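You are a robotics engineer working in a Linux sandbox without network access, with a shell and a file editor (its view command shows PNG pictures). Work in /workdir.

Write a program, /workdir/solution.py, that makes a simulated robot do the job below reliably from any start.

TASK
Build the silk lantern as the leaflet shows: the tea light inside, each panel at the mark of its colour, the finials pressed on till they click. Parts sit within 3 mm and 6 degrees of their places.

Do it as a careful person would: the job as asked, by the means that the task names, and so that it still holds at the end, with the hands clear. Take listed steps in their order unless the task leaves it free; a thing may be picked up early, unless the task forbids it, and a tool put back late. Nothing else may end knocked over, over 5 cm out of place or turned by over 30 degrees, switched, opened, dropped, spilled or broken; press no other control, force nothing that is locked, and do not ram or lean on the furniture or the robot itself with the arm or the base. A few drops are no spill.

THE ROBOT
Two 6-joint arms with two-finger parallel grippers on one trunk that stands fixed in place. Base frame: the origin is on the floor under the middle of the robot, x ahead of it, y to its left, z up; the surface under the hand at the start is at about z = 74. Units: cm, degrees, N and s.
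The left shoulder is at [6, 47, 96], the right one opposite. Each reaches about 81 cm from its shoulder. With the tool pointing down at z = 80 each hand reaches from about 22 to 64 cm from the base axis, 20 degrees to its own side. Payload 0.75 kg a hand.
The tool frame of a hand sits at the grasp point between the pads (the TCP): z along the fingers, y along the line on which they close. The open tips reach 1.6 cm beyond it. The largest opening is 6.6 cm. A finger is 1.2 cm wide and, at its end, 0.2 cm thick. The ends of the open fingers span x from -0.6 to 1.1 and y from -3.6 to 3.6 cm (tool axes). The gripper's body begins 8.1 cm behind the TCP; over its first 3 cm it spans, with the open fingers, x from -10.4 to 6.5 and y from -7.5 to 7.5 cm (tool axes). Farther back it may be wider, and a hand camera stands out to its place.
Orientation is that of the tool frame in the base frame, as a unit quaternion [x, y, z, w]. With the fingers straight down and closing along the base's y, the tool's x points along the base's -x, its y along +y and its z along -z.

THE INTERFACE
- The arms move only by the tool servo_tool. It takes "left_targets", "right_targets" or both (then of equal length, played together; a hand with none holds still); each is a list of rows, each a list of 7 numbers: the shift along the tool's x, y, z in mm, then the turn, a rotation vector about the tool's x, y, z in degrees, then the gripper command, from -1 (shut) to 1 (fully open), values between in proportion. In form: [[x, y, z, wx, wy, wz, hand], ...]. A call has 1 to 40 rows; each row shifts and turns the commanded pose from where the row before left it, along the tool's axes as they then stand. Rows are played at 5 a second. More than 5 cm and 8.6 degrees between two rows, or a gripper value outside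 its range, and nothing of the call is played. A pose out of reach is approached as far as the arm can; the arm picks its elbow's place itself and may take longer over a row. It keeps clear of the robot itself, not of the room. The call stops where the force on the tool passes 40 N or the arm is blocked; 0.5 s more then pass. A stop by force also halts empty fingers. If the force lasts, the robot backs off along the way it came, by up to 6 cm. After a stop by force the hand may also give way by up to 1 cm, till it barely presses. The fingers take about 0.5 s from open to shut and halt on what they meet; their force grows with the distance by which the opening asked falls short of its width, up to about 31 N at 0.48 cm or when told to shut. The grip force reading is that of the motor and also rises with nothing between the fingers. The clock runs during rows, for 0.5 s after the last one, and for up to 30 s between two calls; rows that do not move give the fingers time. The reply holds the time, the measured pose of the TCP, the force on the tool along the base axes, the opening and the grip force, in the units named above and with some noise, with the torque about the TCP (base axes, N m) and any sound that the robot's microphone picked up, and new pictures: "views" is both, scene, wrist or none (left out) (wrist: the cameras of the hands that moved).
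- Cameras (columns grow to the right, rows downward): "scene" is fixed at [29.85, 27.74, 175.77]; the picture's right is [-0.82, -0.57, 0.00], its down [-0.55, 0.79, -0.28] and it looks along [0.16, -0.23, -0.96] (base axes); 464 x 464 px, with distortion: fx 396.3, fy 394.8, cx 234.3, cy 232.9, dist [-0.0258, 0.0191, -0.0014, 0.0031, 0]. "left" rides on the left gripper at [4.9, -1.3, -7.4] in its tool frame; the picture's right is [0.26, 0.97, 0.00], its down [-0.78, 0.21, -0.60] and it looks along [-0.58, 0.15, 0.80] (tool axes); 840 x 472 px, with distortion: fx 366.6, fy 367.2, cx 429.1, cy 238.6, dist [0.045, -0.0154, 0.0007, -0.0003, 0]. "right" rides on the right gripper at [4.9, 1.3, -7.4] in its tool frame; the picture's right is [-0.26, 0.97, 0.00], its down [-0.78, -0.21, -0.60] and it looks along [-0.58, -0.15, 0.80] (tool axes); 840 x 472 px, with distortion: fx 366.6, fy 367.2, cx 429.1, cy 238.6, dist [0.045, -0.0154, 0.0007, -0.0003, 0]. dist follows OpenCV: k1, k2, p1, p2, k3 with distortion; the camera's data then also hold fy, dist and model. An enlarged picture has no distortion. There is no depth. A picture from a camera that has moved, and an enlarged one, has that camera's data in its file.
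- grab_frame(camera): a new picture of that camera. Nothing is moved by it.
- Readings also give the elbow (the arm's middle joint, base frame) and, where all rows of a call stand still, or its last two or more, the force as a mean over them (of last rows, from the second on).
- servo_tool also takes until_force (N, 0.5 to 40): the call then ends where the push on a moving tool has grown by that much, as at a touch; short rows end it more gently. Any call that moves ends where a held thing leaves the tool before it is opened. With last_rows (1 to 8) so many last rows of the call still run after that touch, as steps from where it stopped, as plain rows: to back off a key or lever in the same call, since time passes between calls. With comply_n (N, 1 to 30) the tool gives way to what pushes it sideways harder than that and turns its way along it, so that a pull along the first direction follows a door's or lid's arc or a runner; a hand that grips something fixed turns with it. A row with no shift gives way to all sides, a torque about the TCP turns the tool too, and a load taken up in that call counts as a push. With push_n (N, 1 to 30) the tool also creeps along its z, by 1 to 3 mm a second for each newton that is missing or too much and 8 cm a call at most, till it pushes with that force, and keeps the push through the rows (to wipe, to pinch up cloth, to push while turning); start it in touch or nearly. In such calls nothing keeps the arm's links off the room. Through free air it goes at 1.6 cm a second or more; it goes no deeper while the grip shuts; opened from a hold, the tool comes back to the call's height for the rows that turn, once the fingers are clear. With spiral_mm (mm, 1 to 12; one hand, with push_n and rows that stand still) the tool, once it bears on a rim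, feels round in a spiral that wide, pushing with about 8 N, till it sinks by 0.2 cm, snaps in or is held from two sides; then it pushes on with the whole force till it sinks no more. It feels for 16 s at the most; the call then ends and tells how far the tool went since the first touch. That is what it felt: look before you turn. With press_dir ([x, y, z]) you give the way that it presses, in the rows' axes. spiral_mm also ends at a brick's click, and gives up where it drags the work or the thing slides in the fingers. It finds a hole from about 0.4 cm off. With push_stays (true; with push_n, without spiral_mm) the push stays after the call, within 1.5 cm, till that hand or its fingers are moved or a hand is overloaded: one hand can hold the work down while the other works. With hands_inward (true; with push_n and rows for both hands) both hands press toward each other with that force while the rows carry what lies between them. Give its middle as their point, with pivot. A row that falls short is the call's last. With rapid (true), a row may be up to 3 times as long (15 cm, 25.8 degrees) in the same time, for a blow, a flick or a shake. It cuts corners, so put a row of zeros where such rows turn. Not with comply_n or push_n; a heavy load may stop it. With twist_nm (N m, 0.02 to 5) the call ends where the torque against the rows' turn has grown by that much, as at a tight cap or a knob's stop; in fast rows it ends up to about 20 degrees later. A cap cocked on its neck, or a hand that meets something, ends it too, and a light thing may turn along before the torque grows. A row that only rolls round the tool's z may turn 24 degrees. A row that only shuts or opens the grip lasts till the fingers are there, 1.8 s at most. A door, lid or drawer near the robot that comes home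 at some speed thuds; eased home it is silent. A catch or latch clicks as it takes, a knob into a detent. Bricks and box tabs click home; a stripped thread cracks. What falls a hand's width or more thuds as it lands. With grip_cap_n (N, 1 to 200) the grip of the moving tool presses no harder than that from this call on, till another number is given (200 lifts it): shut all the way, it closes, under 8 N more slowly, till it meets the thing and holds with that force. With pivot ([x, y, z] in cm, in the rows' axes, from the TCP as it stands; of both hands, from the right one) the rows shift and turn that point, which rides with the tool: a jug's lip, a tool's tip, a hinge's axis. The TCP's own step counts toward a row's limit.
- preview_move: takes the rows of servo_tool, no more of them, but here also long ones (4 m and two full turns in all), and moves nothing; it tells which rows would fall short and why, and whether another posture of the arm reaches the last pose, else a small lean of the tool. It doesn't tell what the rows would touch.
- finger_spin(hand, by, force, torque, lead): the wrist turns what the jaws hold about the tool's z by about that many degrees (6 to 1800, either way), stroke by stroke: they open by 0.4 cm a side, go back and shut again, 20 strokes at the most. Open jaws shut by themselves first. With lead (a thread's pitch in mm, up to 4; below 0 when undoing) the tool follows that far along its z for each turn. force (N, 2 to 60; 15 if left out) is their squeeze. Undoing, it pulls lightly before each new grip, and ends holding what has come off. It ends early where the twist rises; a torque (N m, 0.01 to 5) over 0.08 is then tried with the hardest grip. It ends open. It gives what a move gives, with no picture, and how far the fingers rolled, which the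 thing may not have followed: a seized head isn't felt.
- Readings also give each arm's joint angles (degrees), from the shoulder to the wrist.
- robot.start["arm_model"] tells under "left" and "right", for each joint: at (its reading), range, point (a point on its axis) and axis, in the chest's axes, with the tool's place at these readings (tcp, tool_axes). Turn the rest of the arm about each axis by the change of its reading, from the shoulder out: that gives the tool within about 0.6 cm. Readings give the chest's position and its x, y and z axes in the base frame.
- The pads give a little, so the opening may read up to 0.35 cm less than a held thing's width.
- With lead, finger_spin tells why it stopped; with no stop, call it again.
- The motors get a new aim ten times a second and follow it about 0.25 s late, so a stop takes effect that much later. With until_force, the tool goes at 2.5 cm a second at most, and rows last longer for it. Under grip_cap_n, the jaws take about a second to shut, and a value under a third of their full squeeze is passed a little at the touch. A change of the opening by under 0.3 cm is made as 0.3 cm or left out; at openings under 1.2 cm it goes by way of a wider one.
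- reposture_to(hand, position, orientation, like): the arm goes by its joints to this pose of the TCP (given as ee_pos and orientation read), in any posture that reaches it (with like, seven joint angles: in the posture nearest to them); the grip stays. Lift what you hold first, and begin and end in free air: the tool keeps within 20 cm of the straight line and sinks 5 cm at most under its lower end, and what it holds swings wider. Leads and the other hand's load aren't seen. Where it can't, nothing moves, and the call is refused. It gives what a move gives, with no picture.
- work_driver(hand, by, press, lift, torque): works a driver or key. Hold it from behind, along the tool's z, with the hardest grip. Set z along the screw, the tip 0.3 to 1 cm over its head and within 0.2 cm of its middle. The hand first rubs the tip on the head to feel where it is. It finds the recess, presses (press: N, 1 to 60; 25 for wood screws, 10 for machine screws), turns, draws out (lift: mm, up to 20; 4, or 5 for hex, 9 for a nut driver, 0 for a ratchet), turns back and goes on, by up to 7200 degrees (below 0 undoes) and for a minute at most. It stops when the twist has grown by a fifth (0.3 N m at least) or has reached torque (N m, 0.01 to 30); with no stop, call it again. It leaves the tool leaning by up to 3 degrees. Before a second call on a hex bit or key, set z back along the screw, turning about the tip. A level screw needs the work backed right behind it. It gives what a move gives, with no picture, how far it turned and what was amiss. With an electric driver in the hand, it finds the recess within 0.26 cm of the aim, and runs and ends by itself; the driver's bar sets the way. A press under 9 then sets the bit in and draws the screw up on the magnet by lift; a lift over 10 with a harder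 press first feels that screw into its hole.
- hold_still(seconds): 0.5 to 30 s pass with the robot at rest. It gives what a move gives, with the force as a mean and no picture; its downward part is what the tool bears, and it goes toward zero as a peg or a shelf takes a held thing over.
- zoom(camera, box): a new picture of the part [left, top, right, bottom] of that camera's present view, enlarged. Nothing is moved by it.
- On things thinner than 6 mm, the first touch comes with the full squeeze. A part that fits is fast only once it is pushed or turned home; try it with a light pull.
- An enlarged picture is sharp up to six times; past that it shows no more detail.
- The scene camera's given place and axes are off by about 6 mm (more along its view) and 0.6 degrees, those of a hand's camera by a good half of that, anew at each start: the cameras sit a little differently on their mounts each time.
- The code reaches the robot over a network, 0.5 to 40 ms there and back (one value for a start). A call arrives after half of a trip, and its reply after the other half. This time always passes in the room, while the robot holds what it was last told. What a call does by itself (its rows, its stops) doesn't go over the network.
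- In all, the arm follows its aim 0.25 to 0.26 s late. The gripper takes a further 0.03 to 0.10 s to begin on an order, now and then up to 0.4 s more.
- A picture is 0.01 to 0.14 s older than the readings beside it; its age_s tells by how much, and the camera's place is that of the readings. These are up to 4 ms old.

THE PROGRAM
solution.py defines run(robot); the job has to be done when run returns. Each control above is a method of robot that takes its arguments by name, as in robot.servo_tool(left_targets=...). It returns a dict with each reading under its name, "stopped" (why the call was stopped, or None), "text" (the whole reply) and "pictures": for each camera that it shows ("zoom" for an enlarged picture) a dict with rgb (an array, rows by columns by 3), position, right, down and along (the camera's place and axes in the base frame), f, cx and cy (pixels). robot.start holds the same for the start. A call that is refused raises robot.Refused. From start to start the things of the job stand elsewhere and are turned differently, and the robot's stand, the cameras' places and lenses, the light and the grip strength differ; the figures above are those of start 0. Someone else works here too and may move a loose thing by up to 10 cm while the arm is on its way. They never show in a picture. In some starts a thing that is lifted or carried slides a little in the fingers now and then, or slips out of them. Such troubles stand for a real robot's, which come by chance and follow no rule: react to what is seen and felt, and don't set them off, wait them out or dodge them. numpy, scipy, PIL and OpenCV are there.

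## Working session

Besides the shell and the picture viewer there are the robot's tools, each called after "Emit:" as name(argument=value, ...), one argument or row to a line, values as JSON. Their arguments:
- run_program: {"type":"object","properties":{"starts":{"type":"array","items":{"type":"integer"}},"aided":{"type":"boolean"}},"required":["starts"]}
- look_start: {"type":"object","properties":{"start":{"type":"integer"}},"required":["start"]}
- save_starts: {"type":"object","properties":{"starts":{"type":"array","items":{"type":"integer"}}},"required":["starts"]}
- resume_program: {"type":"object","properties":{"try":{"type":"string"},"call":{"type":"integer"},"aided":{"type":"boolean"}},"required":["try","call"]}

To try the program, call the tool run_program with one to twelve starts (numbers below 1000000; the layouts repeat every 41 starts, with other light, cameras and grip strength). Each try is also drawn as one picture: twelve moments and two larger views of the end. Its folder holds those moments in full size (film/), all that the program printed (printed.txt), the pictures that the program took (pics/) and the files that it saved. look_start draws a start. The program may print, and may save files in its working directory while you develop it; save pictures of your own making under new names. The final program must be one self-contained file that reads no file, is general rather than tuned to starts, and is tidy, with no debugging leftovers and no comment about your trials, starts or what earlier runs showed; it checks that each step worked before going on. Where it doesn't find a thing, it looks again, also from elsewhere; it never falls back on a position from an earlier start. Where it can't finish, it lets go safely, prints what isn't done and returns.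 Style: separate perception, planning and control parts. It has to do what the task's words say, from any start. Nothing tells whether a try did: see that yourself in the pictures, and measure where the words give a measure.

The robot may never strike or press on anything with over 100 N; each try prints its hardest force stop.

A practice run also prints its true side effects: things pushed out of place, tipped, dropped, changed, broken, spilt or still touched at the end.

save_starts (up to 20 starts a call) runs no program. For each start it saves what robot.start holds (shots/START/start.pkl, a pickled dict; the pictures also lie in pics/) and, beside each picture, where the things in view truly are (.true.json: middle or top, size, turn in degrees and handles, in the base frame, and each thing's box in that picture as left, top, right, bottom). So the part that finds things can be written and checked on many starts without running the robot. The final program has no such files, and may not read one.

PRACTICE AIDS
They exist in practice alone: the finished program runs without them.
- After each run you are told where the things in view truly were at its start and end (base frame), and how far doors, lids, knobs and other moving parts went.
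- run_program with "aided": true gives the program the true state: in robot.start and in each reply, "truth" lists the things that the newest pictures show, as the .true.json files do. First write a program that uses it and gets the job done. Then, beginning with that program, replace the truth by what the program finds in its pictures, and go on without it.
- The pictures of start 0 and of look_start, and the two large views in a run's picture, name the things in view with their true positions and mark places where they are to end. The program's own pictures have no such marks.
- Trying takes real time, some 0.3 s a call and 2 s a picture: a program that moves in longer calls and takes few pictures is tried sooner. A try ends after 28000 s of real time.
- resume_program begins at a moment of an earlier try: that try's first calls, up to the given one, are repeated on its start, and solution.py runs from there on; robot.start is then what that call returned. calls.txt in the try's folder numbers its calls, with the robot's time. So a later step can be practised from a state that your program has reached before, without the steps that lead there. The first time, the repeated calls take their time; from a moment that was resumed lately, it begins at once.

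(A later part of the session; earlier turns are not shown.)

```bash
cd /workdir; cat src/d_scene.py; cat dev/mk.sh dev/rec.py dev/dv.py dev/ed.py; ls dev tmp | head -120
```

```text
def doubt(shift, angle, offset=(0, 0, 0)):
    """The covariance of a pose that lies at `offset` from a point known to so many cm and degrees."""
    root = lever(offset) * np.r_[np.broadcast_to(shift, 3), np.broadcast_to(angle, 3) * DEG]
    return root @ root.T


class Node:
    """A pose that the filter estimates, relative to its parent or else to the robot's base."""

    def __init__(self, scene):
        self.scene, self.parent, self.local = scene, None, np.eye(4)
        self.block = slice(6 * len(scene.nodes), 6 * len(scene.nodes) + 6)
        scene.nodes.append(self)
        scene.covariance = np.pad(scene.covariance, (0, 6))

    def pose(self):
        return self.parent.pose() @ self.local if self.parent else self.local

    def jacobian(self):
        """The step of the pose for a step of the filter's state."""
        if self.parent:
            rotation = self.parent.pose()[:3, :3]
            jacobian = lever(rotation @ self.local[:3, 3]) @ self.parent.jacobian()
        else:
            rotation, jacobian = np.eye(3), np.zeros((6, len(self.scene.covariance)))
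        jacobian[:, self.block] = both_axes(rotation)
        return jacobian

    def correct(self, step):
        self.local = nudged(self.local, step)

    def fade(self, keep):
        self.scene.covariance[self.block] *= keep
        self.scene.covariance[:, self.block] *= keep

    def loosen(self, spread):
        self.scene.covariance[self.block, self.block] += spread

    def reset(self, parent, local, spread):
        self.parent, self.local = parent, local
        self.fade(0)
        self.loosen(spread)


class Thing(Node):
    """A part of the lantern. Its slack is how far it may shift without being lost from sight.

    It is settled once it has clicked home or further parts have been built onto it.
    """

    def __init__(self, scene, name, kind, shape):
        super().__init__(scene)
        self.name, self.kind, self.shape = name, kind, shape
        self.known = self.studied = self.settled = self.clicked = False
        self.slack = self.last_seen = None
        self.insertions = self.presses = 0

    def put(self, parent, local, spread, slack):
        """Enters a pose. A round thing's turn about its own axis is left alone."""
        keep = np.eye(6)
        keep[3:, 3:] -= self.shape.round * np.outer(local[:3, 2], local[:3, 2])
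        self.reset(parent, local, keep @ spread @ keep)
        self.known, self.slack = True, keep @ slack @ keep

    def forget(self):
        self.known, self.studied, self.last_seen = False, False, self.centre()

    def centre(self):
        return carry(self.pose(), self.shape.middle)


class Limb(Node):
    """An arm's readings and their errors: an offset in each joint, a little flex, the camera's mount."""

    OFFSETS = np.array([1., .7, .7, 2.2, 1.5, 3.]) * DEG
    FLEX = doubt(.08, .2)

    def __init__(self, scene, name, start):
        super().__init__(scene)
        self.name, self.kinematics = name, Kinematics(name)
        self.offsets, self.joints = np.zeros(6), None
        self.loosen(np.diag(self.OFFSETS ** 2))
        self.tool, self.camera, self.fingers = Node(scene), Node(scene), Node(scene)
        self.tool.reset(self, np.eye(4), self.FLEX)
        self.fingers.reset(self.tool, np.eye(4), doubt(.03, .1))
        picture = start["pictures"][name]
        axes = Rotation.from_matrix(np.array([picture[axis] for axis in ("right", "down", "along")]).T)
        mount = inverse(self.read_pose(start)) @ pose_of(picture["position"], axes.as_matrix())
        self.camera.reset(self.tool, mount, doubt(.35, .3))
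        self.read(start)

    def read_pose(self, reply):
        return pose_of(reply[self.name + "_ee_pos"],
                       Rotation.from_quat(reply[self.name + "_orientation"]).as_matrix())

    def read(self, reply):
        """Takes the joint angles from a reply; they and the pose are both rounded, so both are used."""
        rough = self.kinematics.from_readings(reply[self.name + "_joint angles"])
        pose, jacobian = self.kinematics.chain(rough)
        weights = np.diag(doubt(.005, .04)) ** -.5
        self.assume(rough + np.linalg.lstsq(
            np.vstack([jacobian * weights[:, None], np.eye(6) / (.03 * DEG)]),
            np.r_[step_between(pose, self.read_pose(reply)) * weights, np.zeros(6)], rcond=None)[0])
        self.gap = reply[self.name + "_finger_gap"]
        self.force = np.array(reply.get(self.name + "_mean force", reply[self.name + "_wrist_force"]))

    def assume(self, joints):
        """The farther the joints go, the less is known of the flex."""
        if self.joints is not None:
            keep = np.exp(-np.abs(joints - self.joints) @ [1, 1, 1, .5, .5, .3] / (60 * DEG))
            self.tool.local = between(np.eye(4), self.tool.local, keep)
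            self.tool.fade(keep)
            self.tool.loosen(self.FLEX * (1 - keep ** 2))
        self.joints = joints

    def pose(self):
        return self.kinematics.tool(self.joints + self.offsets)

    def jacobian(self):
        jacobian = np.zeros((6, len(self.scene.covariance)))
        jacobian[:, self.block] = self.kinematics.chain(self.joints + self.offsets)[1]
        return jacobian

    def correct(self, step):
        self.offsets = self.offsets + step

    def joints_for(self, poses):
        """The joint readings at which the tool truly has these poses."""
        return self.kinematics.solve(poses @ inverse(self.tool.local)) - self.offsets

    def bearings(self, tool=None):
        """The level directions away from the shoulder and around it at a tool pose, and the distance."""
        away = ((self.tool.pose() if tool is None else tool)[:3, 3] - self.kinematics.shoulder) * (1, 1, 0)
        return away / norm(away), np.cross(EZ, away) / norm(away), norm(away)

    def above(self, tool, height):
        """A pose over another and a little outward, from which shoulder and elbow both go down to it."""
        return shifted(tool, EZ * height + self.bearings(tool)[0] * (.08 + .08 * height))

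    def tool_at(self, joints):
        return self.kinematics.tool(joints + self.offsets) @ self.tool.local


class Scene:
    """A Kalman filter over the errors of both arms and the poses of all things."""

    def __init__(self, start):
        self.nodes, self.covariance = [], np.zeros((0, 0))
        self.limbs = {name: Limb(self, name, start) for name in ("left", "right")}
        post, finial = post_shape(), finial_shape()
        self.base = Thing(self, "base", "base", base_shape())
        self.light = Thing(self, "tea light", "light", light_shape())
        self.posts = [Thing(self, "post", "post", post) for _ in range(4)]
        self.panels = {colour: Thing(self, colour + " panel", "panel", panel_shape(colour))
                       for colour in COLOURS}
        self.frame = Thing(self, "top frame", "frame", frame_shape())
        self.finials = [Thing(self, "finial", "finial", finial) for _ in range(4)]
        self.things = [node for node in self.nodes if isinstance(node, Thing)]

    def read(self, reply):
        for limb in self.limbs.values():
            limb.read(reply)

    @contextmanager
    def supposing(self):
        """Whatever is learnt within this block is forgotten after it."""
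        covariance, states = self.covariance.copy(), [dict(vars(node)) for node in self.nodes]
        yield
        self.covariance = covariance
        for node, state in zip(self.nodes, states):
            vars(node).update(state)

    def known(self):
        return [thing for thing in self.things if thing.known and (thing.parent is not self.base or self.base.known)]

    def held(self, limb):
        return [thing for thing in self.known() if thing.parent is limb.tool]

    def holder(self, thing):
        return next((limb for limb in self.limbs.values() if thing.known and thing.parent is limb.tool), None)

    def offset(self, thing, seat):
        """How far a part on the base is beside a seat, above it and turned against it."""
        steps = np.array([step_between(seat, thing.local @ turned) for turned in thing.shape.symmetries])
        step = steps[norm(steps[:, 3:], axis=1).argmin()]
        return norm(step[:2]), step[2], norm(step[3:5] if thing.shape.round else step[3:])

    def sits(self, thing, seat):
        """A part that is home is guided from the sides and cannot sink, so its height tells the most."""
        allowed = (2, 2, np.pi) if thing.settled else (.55, .33, 5.5 * DEG)
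        return thing.known and thing.parent is self.base and np.all(np.less(self.offset(thing, seat), allowed))

    def is_seated(self, thing):
        return any(self.sits(thing, seat) for seat in SEATS.get(thing.kind, ()))

    def free_seats(self, kind):
        return [seat for seat in SEATS[kind]
                if not any(self.sits(thing, seat) for thing in self.things if thing.kind == kind)]

    def relative(self, camera, node):
        """A node's pose in a camera's frame, and its Jacobian."""
        eye, pose = camera.pose(), node.pose()
        jacobian = node.jacobian() - lever(pose[:3, 3] - eye[:3, 3]) @ camera.jacobian()
        return inverse(eye) @ pose, both_axes(eye[:3, :3].T) @ jacobian

    def expect(self, camera, node):
        pose, jacobian = self.relative(camera, node)
        return pose, jacobian @ self.covariance @ jacobian.T

    def leeway(self, camera, node, movers):
        """The doubt that is added to a node's pose if some things may have shifted."""
        jacobian = self.relative(camera, node)[1]
        return sum(jacobian[:, each.block] @ each.slack @ jacobian[:, each.block].T for each in movers)

    def surprise(self, camera, node, fit):
        """Chi-square of a fit against what was expected."""
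        pose, spread = self.expect(camera, node)
        away = step_between(pose, fit.pose)
        return away @ np.linalg.solve(np.eye(6) + fit.information @ spread, fit.information) @ away

    def absorb(self, camera, node, fit):
        total = np.zeros(len(self.covariance))
        for _ in range(3):
            pose, jacobian = self.relative(camera, node)
            across = self.covariance @ jacobian.T
            gain = across @ np.linalg.inv(np.eye(6) + fit.information @ jacobian @ across)
            step = gain @ (fit.information @ (step_between(pose, fit.pose) + jacobian @ total) + fit.pull)
            for each in self.nodes:
                each.correct((step - total)[each.block])
            total = step
        self.covariance -= gain @ fit.information @ across.T
        self.covariance = (self.covariance + self.covariance.T) / 2

    def solids(self, but=()):
        """The boxes and poses of all known things and of both hands."""
        solids = [(thing.shape.boxes, thing.pose()) for thing in self.known() if thing not in but]
        return solids + [(Gripper.boxes(limb.gap), limb.tool.pose())
                         for limb in self.limbs.values() if limb not in but]
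#!/bin/bash
# builds a development solution.py
cd /workdir
cat src/*.py dev/rec.py > solution.py
cat >> solution.py <<EOT

def run(robot):
    r=REC[0]=Recorder(robot);hooks()
    S=int(os.getcwd().split('start')[-1])
    if 1000<=S<3000:
        to_do=Builder.to_do;Builder.to_do=lambda s:[t for t in to_do(s) if t[0].kind in (('finial',) if S<2000 else ('post','panel'))]
    try:
        b=Builder(r);b.build();b.finish()
    except Exception:traceback.print_exc(file=open('notes.txt','a'));print('EXC')
    finally:r.save()
EOT
python -c "import solution"

import pickle, time, os, io, traceback
class Recorder:
    """Development wrapper: logs every call with its pictures."""
    def __init__(s,robot):
        s.r=robot; s.Refused=robot.Refused; s.start=robot.start; s.log=[]; s.t0=time.time(); s.inside=0; s.first=0; s.npic=0; s.keep('start',{},robot.start)
    def keep(s,name,kw,rep):
        d={k:v for k,v in rep.items() if k!='pictures'}
        d['pictures']={c:{**{k:v for k,v in p.items() if k!='rgb'},'file':os.path.abspath('raw_%04d_%s.png'%(s.first+len(s.log),c))} for c,p in rep.get('pictures',{}).items()}
        for c,p in rep.get('pictures',{}).items():cv2.imwrite(d['pictures'][c]['file'],p['rgb'][:,:,::-1],[cv2.IMWRITE_PNG_COMPRESSION,1])
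        s.log.append((name,kw,d)); s.last=d
    def __getattr__(s,name):
        def call(**kw):
            t=time.time(); rep=getattr(s.r,name)(**kw); rep['real']=time.time()-t; s.inside+=rep['real']; s.keep(name,kw,rep); s.npic+=len(rep.get('pictures',{}))
            if rep.get('stopped'):say('STOPPED',rep['stopped'])
            extra=[l for l in rep['text'].split('\n') if not l.startswith(('t:','left','right','chest','stopped'))]
            extra+=[l for l in rep['text'].split('\n') if 'out of reach' in l]
            if extra:say('TEXT',*extra)
            if rep.get('t',0)>4500:raise SystemError('time cap')
            return rep
        return call
    def count(s):return s.first+len(s.log)-1
    def save(s):
        pickle.dump(s.log,open('log.pkl','wb')); print('calls',s.count(),'pictures',s.npic,'t',s.last.get('t'),'real %.0f s, in calls %.0f s'%(time.time()-s.t0,s.inside))
REC=[None]
def say(*w):
    r=REC[0]
    with open('notes.txt','a') as f:print('%d t%s'%(r.count(),r.last.get('t')) if r else '',*[np.array2string(x,precision=2,suppress_small=True,max_line_width=200).replace('\n','') if isinstance(x,np.ndarray) else round(float(x),2) if isinstance(x,float) else x for x in w],file=f)
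class Saver(pickle.Pickler):
    def persistent_id(s,o):
        if isinstance(o,Recorder):return ('robot',)
        if isinstance(o,type) and globals().get(o.__name__) is o and o is not Rotation:return ('class',o.__name__)
    def reducer_override(s,o):
        if type(o).__name__=='View':
            d={k:v for k,v in vars(o).items() if k not in('linear','distances')};d['distances']=None
            return copyreg.__newobj__,(type(o),),d
        return NotImplemented
import copyreg
class Loader(pickle.Unpickler):
    def persistent_load(s,p):return REC[0] if p[0]=='robot' else globals()[p[1]]
def checkpoint(b,tag):
    n=REC[0].count();say('CHECKPOINT',tag)
    with open('state_%d.pkl'%n,'wb') as f:Saver(f).dump(b)
def restore(path):
    b=Loader(open(path,'rb')).load()
    for v in [*b.views,*b.eyes.lenses.values()]:v.linear=(65535*(np.arange(256)/255)**2.2).astype(np.uint16)[v.rgb]
    for v in b.eyes.lenses.values():
        if not hasattr(v,'reference'):v.reference=(cv2.transform(v.log_rgb(),FEATURES)-v.colour)[0,0].astype(np.float32)
    if REC[0]:REC[0].first=int(path.split('_')[-1][:-4])
    return b
def overlay(eyes,view,thing,fitter,fit):
    if not getattr(eyes,'tracing',0):return
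    sc=eyes.scene;cam=view.limb.camera
    if not hasattr(view,'canvas'):view.canvas=view.rgb[:,:,::-1].copy();view.number=getattr(view,'shot',REC[0].count())
    if fit:
        fitter.refine(fit.pose,fit.pose,np.eye(6)*1e-10)
        for p,h in zip(*fitter.debug[:2]):cv2.circle(view.canvas,tuple(np.round(p*16).astype(int).tolist()),12,(0,255,0) if h>.4 else (0,0,255),-1,cv2.LINE_AA,4)
        e=step_between(thing.pose(),cam.pose()@fit.pose)
        say('  fit',thing.name,'m %.2f seen %.0f like %.2f sur %.0f'%(fit.matched,fit.seen,fitter.likeness(fit.pose[None],True)[0][0],sc.surprise(cam,thing,fit)),np.r_[e[:3]*10,e[3:]/DEG].round(1))
    else:say('  fit',thing.name,'none')
    cv2.imwrite('fit_%04d.jpg'%view.number,view.canvas)
def hooks():
    Arm.note=lambda s,*w:say(*w);Builder.note=lambda s,*w:checkpoint(s,'') if w[0]=='CHECKPOINT' else say(*w);Eyes.note=overlay;track=Eyes.track
    def traced(s,*a,**k):
        s.tracing=1
        try:return track(s,*a,**k)
        finally:s.tracing=0
    Eyes.track=traced
    play=Arm.play
    def played(s,commands,**o):
        c,j=s.command,s.limb.joints;r=play(s,commands,**o)
        if 0:say('  J',len(commands),'cmd',(s.command-c)/DEG,'got',(s.limb.joints-j)/DEG,'lag',(s.command-s.limb.joints)/DEG)
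        return r
    Arm.play=played
def truth_of(name):
    return [t for t in REC[0].last.get('truth',[]) if name in t['name']]
_hooks=hooks
def hooks():
    _hooks();snap=Builder.snap
    def snapped(s,limb):
        v=snap(s,limb);v.shot=REC[0].count();return v
    Builder.snap=snapped
import sys,pickle,json,time,os
for f in sorted(os.listdir('/workdir/src')):
    if f.endswith('.py') and f[0] in os.environ.get('PARTS','abcdefgh'): exec(compile(open('/workdir/src/'+f).read(),'/workdir/src/'+f,'exec'))
np.set_printoptions(precision=3,suppress=True,linewidth=220)
def pic(p): return p if 'rgb' in p else {**p,'rgb':np.ascontiguousarray((cv2.imread(p['file']) if 'file' in p else cv2.imdecode(p['png'],1))[:,:,::-1])}
def campose(p):
    u,_,v=np.linalg.svd(np.array([p['right'],p['down'],p['along']]).T);return pose_of(p['position'],u@v)
def toolpose(r,h):return pose_of(r[h+'_ee_pos'],Rotation.from_quat(r[h+'_orientation']).as_matrix())
def loadlog(run):return pickle.load(open(f'/workdir/runs/{run}/log.pkl','rb'))
def loadstart(s):return pickle.load(open(f'/workdir/shots/{s}/start.pkl','rb'))
def truth(s):
    T={}
    for c in('scene','left','right'):
        for t in json.load(open(f'/workdir/shots/{s%41}/pics/000_{c}.true.json'))['things']:T[(t['name'],tuple(t['centre']))]=t
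    return list(T.values())
def dots(im,px,hits,z=1):
    for p,h in zip(px,hits):cv2.circle(im,tuple(np.round(((p+.5)*z-.5)*16).astype(int).tolist()),14,(0,255,0) if h>.4 else (0,0,255),-1,cv2.LINE_AA,4)
def sheet(ims,cols,out,scale=1):
    ims=list(ims);ims+=[ims[0]*0]*(-len(ims)%cols);im=np.vstack([np.hstack(ims[i:i+cols]) for i in range(0,len(ims),cols)])
    cv2.imwrite(out,im if scale==1 else cv2.resize(im,None,fx=scale,fy=scale,interpolation=cv2.INTER_AREA))
def label(im,s,y=16):cv2.putText(im,s,(4,y),0,.55,(0,0,0),3);cv2.putText(im,s,(4,y),0,.55,(255,255,0),1)
def true_pose(t,shape):
    """rough pose from a truth entry (tilt direction unknown)"""
    c=np.array(t['centre'],float);n=t['name'];yaw=t['yaw']*DEG
    if 'board' in n:return flat_pose(c[0],c[1],74,yaw+np.pi/2)
    z={'base':74,'post':c[2]-4.75,'panel':c[2]-4.5,'frame':c[2]-.4,'finial':c[2]-1.05,'light':c[2]-1.9}[n.split()[-1]]
    return flat_pose(c[0],c[1],z,yaw)
def seed(scene,T):
    left={'post':list(scene.posts),'finial':list(scene.finials)}
    for t in T:
        n=t['name'];k=n.split()[-1]
        if t['tilt']>5:continue
        th={'lantern base':scene.base,'post board':scene.boards[0],'panel board':scene.boards[1],'battery tea light':scene.light,'lantern top frame':scene.frame}.get(n)
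        if th is None:th=scene.panels[n.split()[0]] if k=='panel' else left[k].pop()
        th.put(None,true_pose(t,th.shape),doubt((.05,.05,.03),(1.5,1.5,.5) if k=='panel' else (.1,.1,.5)),doubt(.2,2))
exec(open('/workdir/dev/rec.py').read())
def last_state(run,n=None):
    ns=sorted(int(f[6:-4]) for f in os.listdir('/workdir/runs/'+run) if f.startswith('state_'));return restore('/workdir/runs/%s/state_%d.pkl'%(run,ns[-1] if n is None else ns[n]))
def sub(p,a,b,n=1):
    s=open('/workdir/src/'+p).read()
    assert s.count(a)>=1,(p,a)
    assert n==0 or s.count(a)==n,(p,a,s.count(a))
    open('/workdir/src/'+p,'w').write(s.replace(a,b))
def cut(p,a,b,new=''):
    s=open('/workdir/src/'+p).read();i=s.index(a);j=s.index(b,i) if b else len(s)
    open('/workdir/src/'+p,'w').write(s[:i]+new+s[j:])
dev:
dv.py
ed.py
kin.py
met.py
mk.sh
plot.py
rec.py
replay.py
rstat.py
sh.py
xlib.py

tmp:
a.png
a_012_start0.png
a_012_start24.png
a_012_start37.png
a_012_start6.png
an1.py
an10.py
an11.py
an12.py
an13.py
an2.py
an3.py
an4.py
an5.py
an6.py
an7.py
an8.py
an9.py
b.png
cal.pkl
col.pkl
e1.py
e2.py
exp1.py
exp2.py
exp3.py
exp4.py
exp5.py
exp6.py
exp7.py
exp8.py
fing.py
fingers.pkl
fit6.pkl
hand.py
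j.py
k1.py
k2.py
k3.py
k4.py
k5.py
k6.py
mont.py
o1.txt
o2.txt
ortho.py
r0a.pkl
r0b.pkl
r1a.pkl
r1b.pkl
r2a.pkl
r2b.pkl
sheet.py
sheet0.png
sheet1.png
sheet2.png
sheet3.png
solution_026.py
src_024
src_025
src_026
t1.py
t10.py
t11.py
t12.py
t13.py
t14.py
t15.py
t16.py
t17.py
t18.py
t19.py
t2.py
t20.py
t21.py
t22.py
t23.py
t24.py
t3.py
t4.py
t5.py
t6.py
t7.py
t8.py
t9.py
touch.pkl
tr.py
tr2.py
```

```bash
cd /workdir; cat src/e_eyes.py
```

```text
def lying(height, radius, tip=90):
    """The pose of a turned or square part on its side, its middle over the origin."""
    return pose_of(EZ * radius) @ spin(EY, tip * DEG) @ pose_of(-EZ * height / 2)


# The ways in which a thing may rest on the table or on a board: the pose, the doubt in its height
# and in its tilt, and a handicap for the unusual ones.
Rest = namedtuple("Rest", "pose height tilt odds", defaults=(0,))
FLAT, SEATED = Rest(np.eye(4), .02, .1), Rest(np.eye(4), .3, 1.5)
RAISED = pose_of(EZ * BOARD_THICK / 2)
RESTS = {"base": [FLAT],
         "light": [Rest(RAISED, .5, 14), Rest(RAISED @ lying(1.9, 1.9), .5, 10, -.06)],
         "post": [Rest(RAISED, .4, .1), Rest(RAISED @ lying(POST_HEIGHT, 1.1), .5, 5, -.04)],
         "panel": [Rest(pose_of(EZ * BOARD_THICK), .05, 2)],
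         "frame": [Rest(pose_of(EZ * 2), .2, 1), Rest(RAISED, .5, 4, -.04)],
         "finial": [Rest(RAISED, .4, .1), Rest(RAISED @ lying(2.1, .9), .4, 4, -.03),
                    Rest(RAISED @ lying(2.1, 1.2, 125), .3, 12, -.06)]}
Trial = namedtuple("Trial", "score pose rest fits")
CONFIRMED = {"panel": .68}
WORK_AREA = np.array([(18, -58), (72, 58)])


def flat_poses(cloud, z):
    """Poses from rows of x, y and yaw."""
    poses = np.tile(np.eye(4), (len(cloud), 1, 1))
    poses[:, :3, :3] = Rotation.from_rotvec(np.outer(cloud[:, 2], EZ)).as_matrix()
    poses[:, :2, 3], poses[:, 2, 3] = cloud[:, :2], z
    return poses


def table_grid(spacing, z=TABLE):
    axes = [np.arange(low, high, spacing) for low, high in WORK_AREA.T]
    return np.stack(np.meshgrid(*axes, [z], indexing="ij"), axis=-1)[:, :, 0]


class Eyes:
    """Turns pictures into knowledge of the scene."""

    CELL = .5

    def __init__(self, scene):
        self.scene, self.rng = scene, np.random.default_rng(0)
        self.lenses, self.table_views = {}, []
        self.marks = np.zeros((4, len(COLOURS)))

    def view(self, limb, picture):
        """Prepares a picture; the open fingers in the first one tell how the camera is mounted."""
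        view, scene, first = View(picture), self.scene, self.lenses.get(limb.name)
        view.limb, view.joints, view.confirms = limb, limb.joints, set()
        if not first:
            fitter = Fitter(view, Gripper.shape(limb.gap))
            fit = fitter.locate(*scene.expect(limb.camera, limb.fingers), self.rng)
            if fit and fit.matched > .7:
                scene.absorb(limb.camera, limb.fingers, fit)
            self.lenses[limb.name] = view
        tool = inverse(limb.camera.local)
        for side in (1, -1):
            for sections in (Gripper.FINGER, Gripper.KNUCKLE):
                view.cover(carry(tool, Gripper.corners(sections, limb.gap, side)))
        fingers = [(.8, side * (limb.gap / 2 + .3), z) for side in (1, -1) for z in (0, -1, -2)]
        view.balance(first and first.reference, view.project(carry(tool, fingers)))
        self.table_views.append((limb, limb.joints, np.packbits(view.pixels_of("table"), axis=1)))
        return view

    @contextmanager
    def back_to(self, view):
        """Within this block the arm is taken to stand as it did for the picture."""
        now = view.limb.joints
        view.limb.assume(view.joints)
        yield
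        view.limb.assume(now)

    def fitter(self, view, thing):
        back = inverse(view.limb.camera.pose())
        return Fitter(view, thing.shape, [(boxes, back @ pose)
                                          for boxes, pose in self.scene.solids(but=(thing, view.limb))])

    def measure(self, view, thing, movers=()):
        """The fit of a thing near its expected pose; False if it is not there, None if that cannot be told.

        The movers are the things that may have shifted, and the thing with them.
        """
        scene, camera, fitter = self.scene, view.limb.camera, self.fitter(view, thing)
        prior, spread = scene.expect(camera, thing)
        seen, leeway = fitter.samples(prior)[2].sum(), scene.leeway(camera, thing, movers)
        ample = seen > 25 + 16 * thing.shape.radius
        if not ample and (seen < 50 or not movers):
            return None
        fit = fitter.locate(prior, spread + .02 * leeway, self.rng)
        if ample and movers and (not fit or fit.matched < .7 or scene.surprise(camera, thing, fit) > 16):
            wide = fitter.locate(prior, spread + leeway, self.rng)
            if wide and (not fit or wide.matched > fit.matched + .03 + 15 / seen):
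                fit = wide
        self.note(view, thing, fitter, fit)
        if not fit or fit.matched + min(fitter.likeness(fit.pose[None], True)[0][0] - .5, 0) / 2 < .5:
            return False if ample else None
        surprise = scene.surprise(camera, thing, fit)
        if movers and surprise > 16:
            # A jump is believed only if the edges lie clearly better there than part of the way.
            pose = between(prior, fit.pose, 3 / surprise ** .5)
            cautious = fitter.refine(pose, pose, np.zeros((6, 6)))
            if cautious and cautious.matched > fit.matched - .03 - 15 / seen:
                fit = fit._replace(pose=pose, pull=0 * fit.pull)
            elif ample:
                for mover in movers:
                    mover.loosen(mover.slack)
            else:
                return None
        if ample:
            view.confirms.add(thing)
        return fit

    def note(self, view, thing, fitter, fit):
        pass

    def track(self, view, thing):
        """Refines a known thing's pose. False if it is not there, None if the view cannot tell."""
        base = self.scene.base
        fit = self.measure(view, thing, [thing] + [base] * (thing.parent is base and base not in view.confirms))
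        if fit:
            self.accept(view, thing, fit)
        return fit and True

    def accept(self, view, thing, fit):
        self.scene.absorb(view.limb.camera, thing, fit)
        if thing is self.scene.base:
            fitter = self.fitter(view, thing)
            for votes, quarter in zip(self.marks, QUARTERS):
                points = carry(fit.pose @ quarter, [(6.45, y, PLATE_TOP + .03) for y in np.linspace(-1.4, 1.4, 5)])
                pixels = view.project(points[fitter.in_sight(points, fit.pose)])
                votes += [view.material(colour, pixels).sum() for colour in COLOURS]

    def mark_colours(self):
        """The colour on each side of the base, or None while that is in doubt."""
        orders = sorted(itertools.permutations(range(4)), key=lambda order: -self.marks[range(4), order].sum())
        lead = self.marks[range(4), orders[0]].sum() - self.marks[range(4), orders[1]].sum()
        return [COLOURS[k] for k in orders[0]] if lead > 3 else None

    def guesses(self, view, thing, rest, most):
        """A few poses of a thing at rest at which its colours agree with the picture."""
        fitter, shape, rng, count = self.fitter(view, thing), thing.shape, self.rng, 3000
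        eye, anchor = view.limb.camera.pose(), shape.material[0]
        rows, columns = np.nonzero(view.pixels_of(anchor))
        if len(rows) < 5:
            return []
        chosen = rng.integers(len(rows), size=count)
        rays = view.rays(np.c_[columns[chosen], rows[chosen]]) @ eye[:3, :3].T
        spots = carry(rest.pose, shape.spot[rng.choice(np.flatnonzero(shape.material == anchor), count)])
        yaws = rng.uniform(0, 2 * np.pi, count)
        hits = eye[:3, 3] + rays * ((TABLE + spots[:, 2] - eye[2, 3]) / np.minimum(rays[:, 2], -.3))[:, None]
        cloud = np.c_[(hits - Rotation.from_rotvec(np.outer(yaws, EZ)).apply(spots))[:, :2], yaws]
        sizes = max(1, shape.radius / 7) * np.array([1, 1, 1 / (norm(spots[:, :2], axis=1).max() + .3)])
        for jitter, children in ((.5, 25), (.25, 25), (.1, 3), (0, 0)):
            cloud = cloud[np.all((cloud[:, :2] > WORK_AREA[0]) & (cloud[:, :2] < WORK_AREA[1]), axis=1)]
            if not len(cloud):
                return []
            poses = flat_poses(cloud, TABLE) @ rest.pose
            scores, shown = fitter.likeness(inverse(eye) @ poses, exact=not children)
            scores *= np.minimum(shown / .75, 1)
            order = np.argsort(-scores)[:1500]
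            leaders = cloud[order[distinct(cloud[order, :2], .6, 50)]]
            if children:
                brood = np.repeat(leaders, children, axis=0)
                cloud = np.vstack([leaders, brood + rng.normal(size=brood.shape) * jitter * sizes])
        order = order[scores[order] > .55]
        return poses[order[distinct(cloud[order, :2], 1.8, most)]]

    def lay(self, thing, pose, rest):
        """Enters a thing at a guessed pose."""
        if rest is SEATED:
            return self.seat(thing, inverse(self.scene.base.pose()) @ pose)
        turning = 3 + 20 / thing.shape.radius
        offset = pose[:3, 3] - carry(pose, thing.shape.middle)
        thing.put(None, pose, doubt((.6, .6, rest.height), (rest.tilt, rest.tilt, turning), offset),
                  doubt((.4, .4, rest.height / 2), (rest.tilt / 2, rest.tilt / 2, turning / 2), offset))

    def seat(self, thing, seat):
        """Enters a part as sitting on the base."""
        thing.put(self.scene.base, seat, doubt((.05, .05, .08), (.4, .4, 1.5)), doubt((.1, .1, .4), (1.5, 1.5, 3)))

    def agreement(self, thing, pose, views):
        """How far the colours in all pictures bear out a guess; negative if they tell against it."""
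        centre, radius = pose_of(carry(pose, thing.shape.middle)), thing.shape.radius
        cloud = self.rng.normal(size=(80, 3)) * (.35, .35, .3 / radius) * max(1, radius / 6)
        poses, total, weight = centre @ flat_poses(cloud, 0) @ inverse(centre) @ pose, 0, 1
        for view in views:
            with self.back_to(view):
                fitter, seen = self.fitter(view, thing), inverse(view.limb.camera.pose()) @ poses
            scores, shown = fitter.likeness(seen)
            (score,), (shown,) = fitter.likeness(seen[[np.argmax(scores * np.minimum(shown, .75))]], exact=True)
            total, weight = total + shown ** 2 * (score - .45), weight + shown ** 2
        return total / weight

    def examine(self, thing, pose, rest, views, agreement):
        """Tries a guess: it scores by how well the outline matches in two views, and by its colours."""
        fits, misses = [], 0
        with self.scene.supposing():
            self.lay(thing, pose, rest)
            for view in views:
                with self.back_to(view):
                    fit = self.measure(view, thing)
                    if fit and fit.matched > .55 and self.scene.surprise(view.limb.camera, thing, fit) < 25:
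                        self.scene.absorb(view.limb.camera, thing, fit)
                        fits.append((view, fit))
                    elif fit is not None:
                        misses += 1
                if len(fits) > 2 or misses > 2 * len(fits):
                    break
            pose = thing.pose()
        return Trial((sum(sorted(fit.matched for _, fit in fits)[-2:]) + agreement) / 2, pose, rest, fits)

    def sweep(self, thing, near, views):
        """Tries all directions in which a thing may lie on its side near a pose."""
        centre = carry(near, thing.shape.middle)
        agreement = self.agreement(thing, near, views)
        views = sorted(views, key=lambda view: norm((view.limb.tool_at(view.joints) @ view.limb.camera.local)[:3, 3] - centre))
        return [self.examine(thing, flat_pose(*centre[:2], TABLE, yaw * DEG) @ rest.pose, rest, views, agreement + rest.odds)
                for rest in RESTS[thing.kind][1:] for yaw in range(0, 360, 30)]

    def find(self, things, views, thorough=False):
        """Looks all over some pictures for things of one shape whose poses are unknown.

        The places of promising guesses that could not be confirmed are returned.
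        """
        thing, guesses, trials = things[0], [], []
        for rest, view in itertools.product(RESTS[thing.kind], views):
            with self.back_to(view):
                poses = self.guesses(view, thing, rest, len(things) + 1)
            guesses += [(self.agreement(thing, pose, views) + rest.odds, pose, rest, view) for pose in poses
                        if not self.is_taken(thing, pose)]
        if thing.kind in SEATS and self.scene.base.known:
            poses = [self.scene.base.pose() @ seat for seat in self.scene.free_seats(thing.kind)]
            guesses += [(self.agreement(thing, pose, views), pose, SEATED, views[-1]) for pose in poses]
        if thing is self.scene.base and thing.last_seen is not None:
            guesses.append((.3, thing.pose(), FLAT, views[-1]))
        for agreement, guess, rest, view in sorted(guesses, key=lambda entry: -entry[0]):
            centre = carry(guess, thing.shape.middle)
            nearby = [trial.score for trial in trials if trial.rest is rest
                      and norm(centre - carry(trial.pose, thing.shape.middle)) < 1.5]
            if agreement > .05 and len(trials) < 3 + 5 * len(things) and len(nearby) < 3 and max(nearby, default=0) < .9:
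                trials.append(self.examine(thing, guess, rest, sorted(views, key=lambda other: other is not view), agreement))
        best = max(trials, key=lambda trial: trial.score, default=None)
        if thorough and best and best.score < 1:
            trials += self.sweep(thing, best.pose, views)
        trials.sort(key=lambda trial: -trial.score)
        self.trials = thing, trials
        for trial in trials:
            thing = next((each for each in things if not each.known), None)
            if thing and trial.score > CONFIRMED.get(thing.kind, .8) and (
                    trial.rest is SEATED or not self.is_taken(thing, trial.pose)):
                self.adopt(thing, trial)
        missing = [each for each in things if not each.known]
        return [carry(trial.pose, missing[0].shape.middle) for trial in trials
                if missing and not self.is_taken(missing[0], trial.pose)][:len(missing) + 1]

    def adopt(self, thing, trial):
        """Enters a thing that was found. The base is turned so that its marks are where they were."""
        self.lay(thing, trial.pose, trial.rest)
        marks, self.marks = self.marks, np.zeros_like(self.marks)
        for view, fit in trial.fits:
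            with self.back_to(view):
                self.accept(view, thing, fit)
        quarters = np.argmax([np.sum(np.roll(self.marks, -k, axis=0) * marks) for k in range(4)])
        thing.local = thing.local @ QUARTERS[quarters]
        self.marks = marks + np.roll(self.marks, -quarters, axis=0)

    def is_taken(self, thing, pose):
        """Whether the middle of a thing at that pose would lie within another thing."""
        centre = carry(pose, thing.shape.middle)
        return any(np.all(np.abs(carry(inverse(other.pose()), centre) - other.shape.middle)
                          < np.abs(other.shape.point - other.shape.middle).max(axis=0) + (.6, .6, 1.2))
                   for other in self.scene.known())

    def read_cells(self, cells, points):
        index = np.round((points[..., :2] - WORK_AREA[0]) / self.CELL).astype(int).clip(0, np.array(cells.shape) - 1)
        return cells[index[..., 0], index[..., 1]]

    def bare_table(self):
        """The cells of the work area in which the bare table top was seen."""
        cells = table_grid(self.CELL)
        bare = np.zeros(cells.shape[:2], np.uint8)
        for limb, joints, packed in self.table_views:
            lens, table = self.lenses[limb.name], np.unpackbits(packed, axis=1)
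            points = carry(inverse(limb.tool_at(joints) @ limb.camera.local), cells)
            pixels = lens.project(points)
            inside = np.all((pixels > 0) & (pixels < (lens.width, lens.height)), axis=-1) & (points[..., 2] > 1)
            bare |= inside & (lens.read(table, pixels) > 0)
        return bare
```

```bash
cd /workdir; ls runs | tail -30; grep -E "RESULT|PRESSED|TROUBLE|PLAN|entered|lowered|slid|STOP|search|STUDY|TEXT" runs/028_start12/notes.txt | cut -c1-200 | head -60
```

```text
020_start0
021_start0
022_start0
022_start1
023_start0
023_start3
023_start4
023_start5
024_start0
024_start5
025_start1025
025_start1031
025_start1040
026_start0
026_start15
026_start1532
026_start2
026_start2510
026_start5
026_start6
027_start0
028_start12
028_start15
028_start2
028_start24
028_start34
028_start36
028_start5
028_start6
028_start7
28 t56.2 search 0 ['finial'] []
40 t110.3 search 1 ['finial'] [[ 62. -43.  75.] [ 62. -43.  76.]]
47 t130.7 search 2 [] []
47 t130.7 slide right [39.29 -0.32] -105.54 9.04
52 t148.2 TROUBLE the base lies otherwise than it seemed
52 t148.2 slide right [39.65 -1.44] -108.94 9.76
69 t181.6 slid [ 0.08 -0.34 -0.01 -0.    0.   -0.05]
78 t202.2 STUDY tea light [36.68 23.81 75.73] True [36.75 23.73 75.8 ] 0.91 [(1.05, 1), (0.95, 1)] [([37.1, 23.6, 76.7], 0)]
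78 t202.2 PLAN tea light [36.75 23.73 75.8 ] left tilt -0.0 [0.3 0.  2.5] 0 1.89
92 t230.9 TROUBLE out of reach
92 t230.9 PLAN tea light [37.   23.67 78.02] left tilt -0.34 [0.27 0.   2.48] 0 2.17
92 t230.9 TROUBLE out of reach
92 t230.9 PLAN tea light [37.   23.67 78.02] left tilt -0.34 [0.27 0.   2.48] 0 2.51
92 t230.9 TROUBLE out of reach
92 t230.9 PLAN tea light [37.   23.67 78.02] left tilt -0.34 [0.27 0.   2.48] 0 2.53
92 t230.9 TROUBLE out of reach
92 t230.9 PLAN tea light [37.   23.67 78.02] left tilt -0.34 [0.27 0.   2.48] 0 3.35
92 t230.9 TROUBLE out of reach
92 t230.9 PLAN tea light [37.   23.67 78.02] left tilt -0.34 [0.27 0.   2.48] 0 3.71
92 t230.9 TROUBLE out of reach
92 t230.9 PLAN tea light [37.   23.67 78.02] left tilt -0.34 [0.27 0.   2.48] 0 4.4
92 t230.9 TROUBLE out of reach
92 t230.9 PLAN tea light [37.   23.67 78.02] left tilt -0.34 [0.27 0.   2.48] 0 4.42
92 t230.9 TROUBLE out of reach
```

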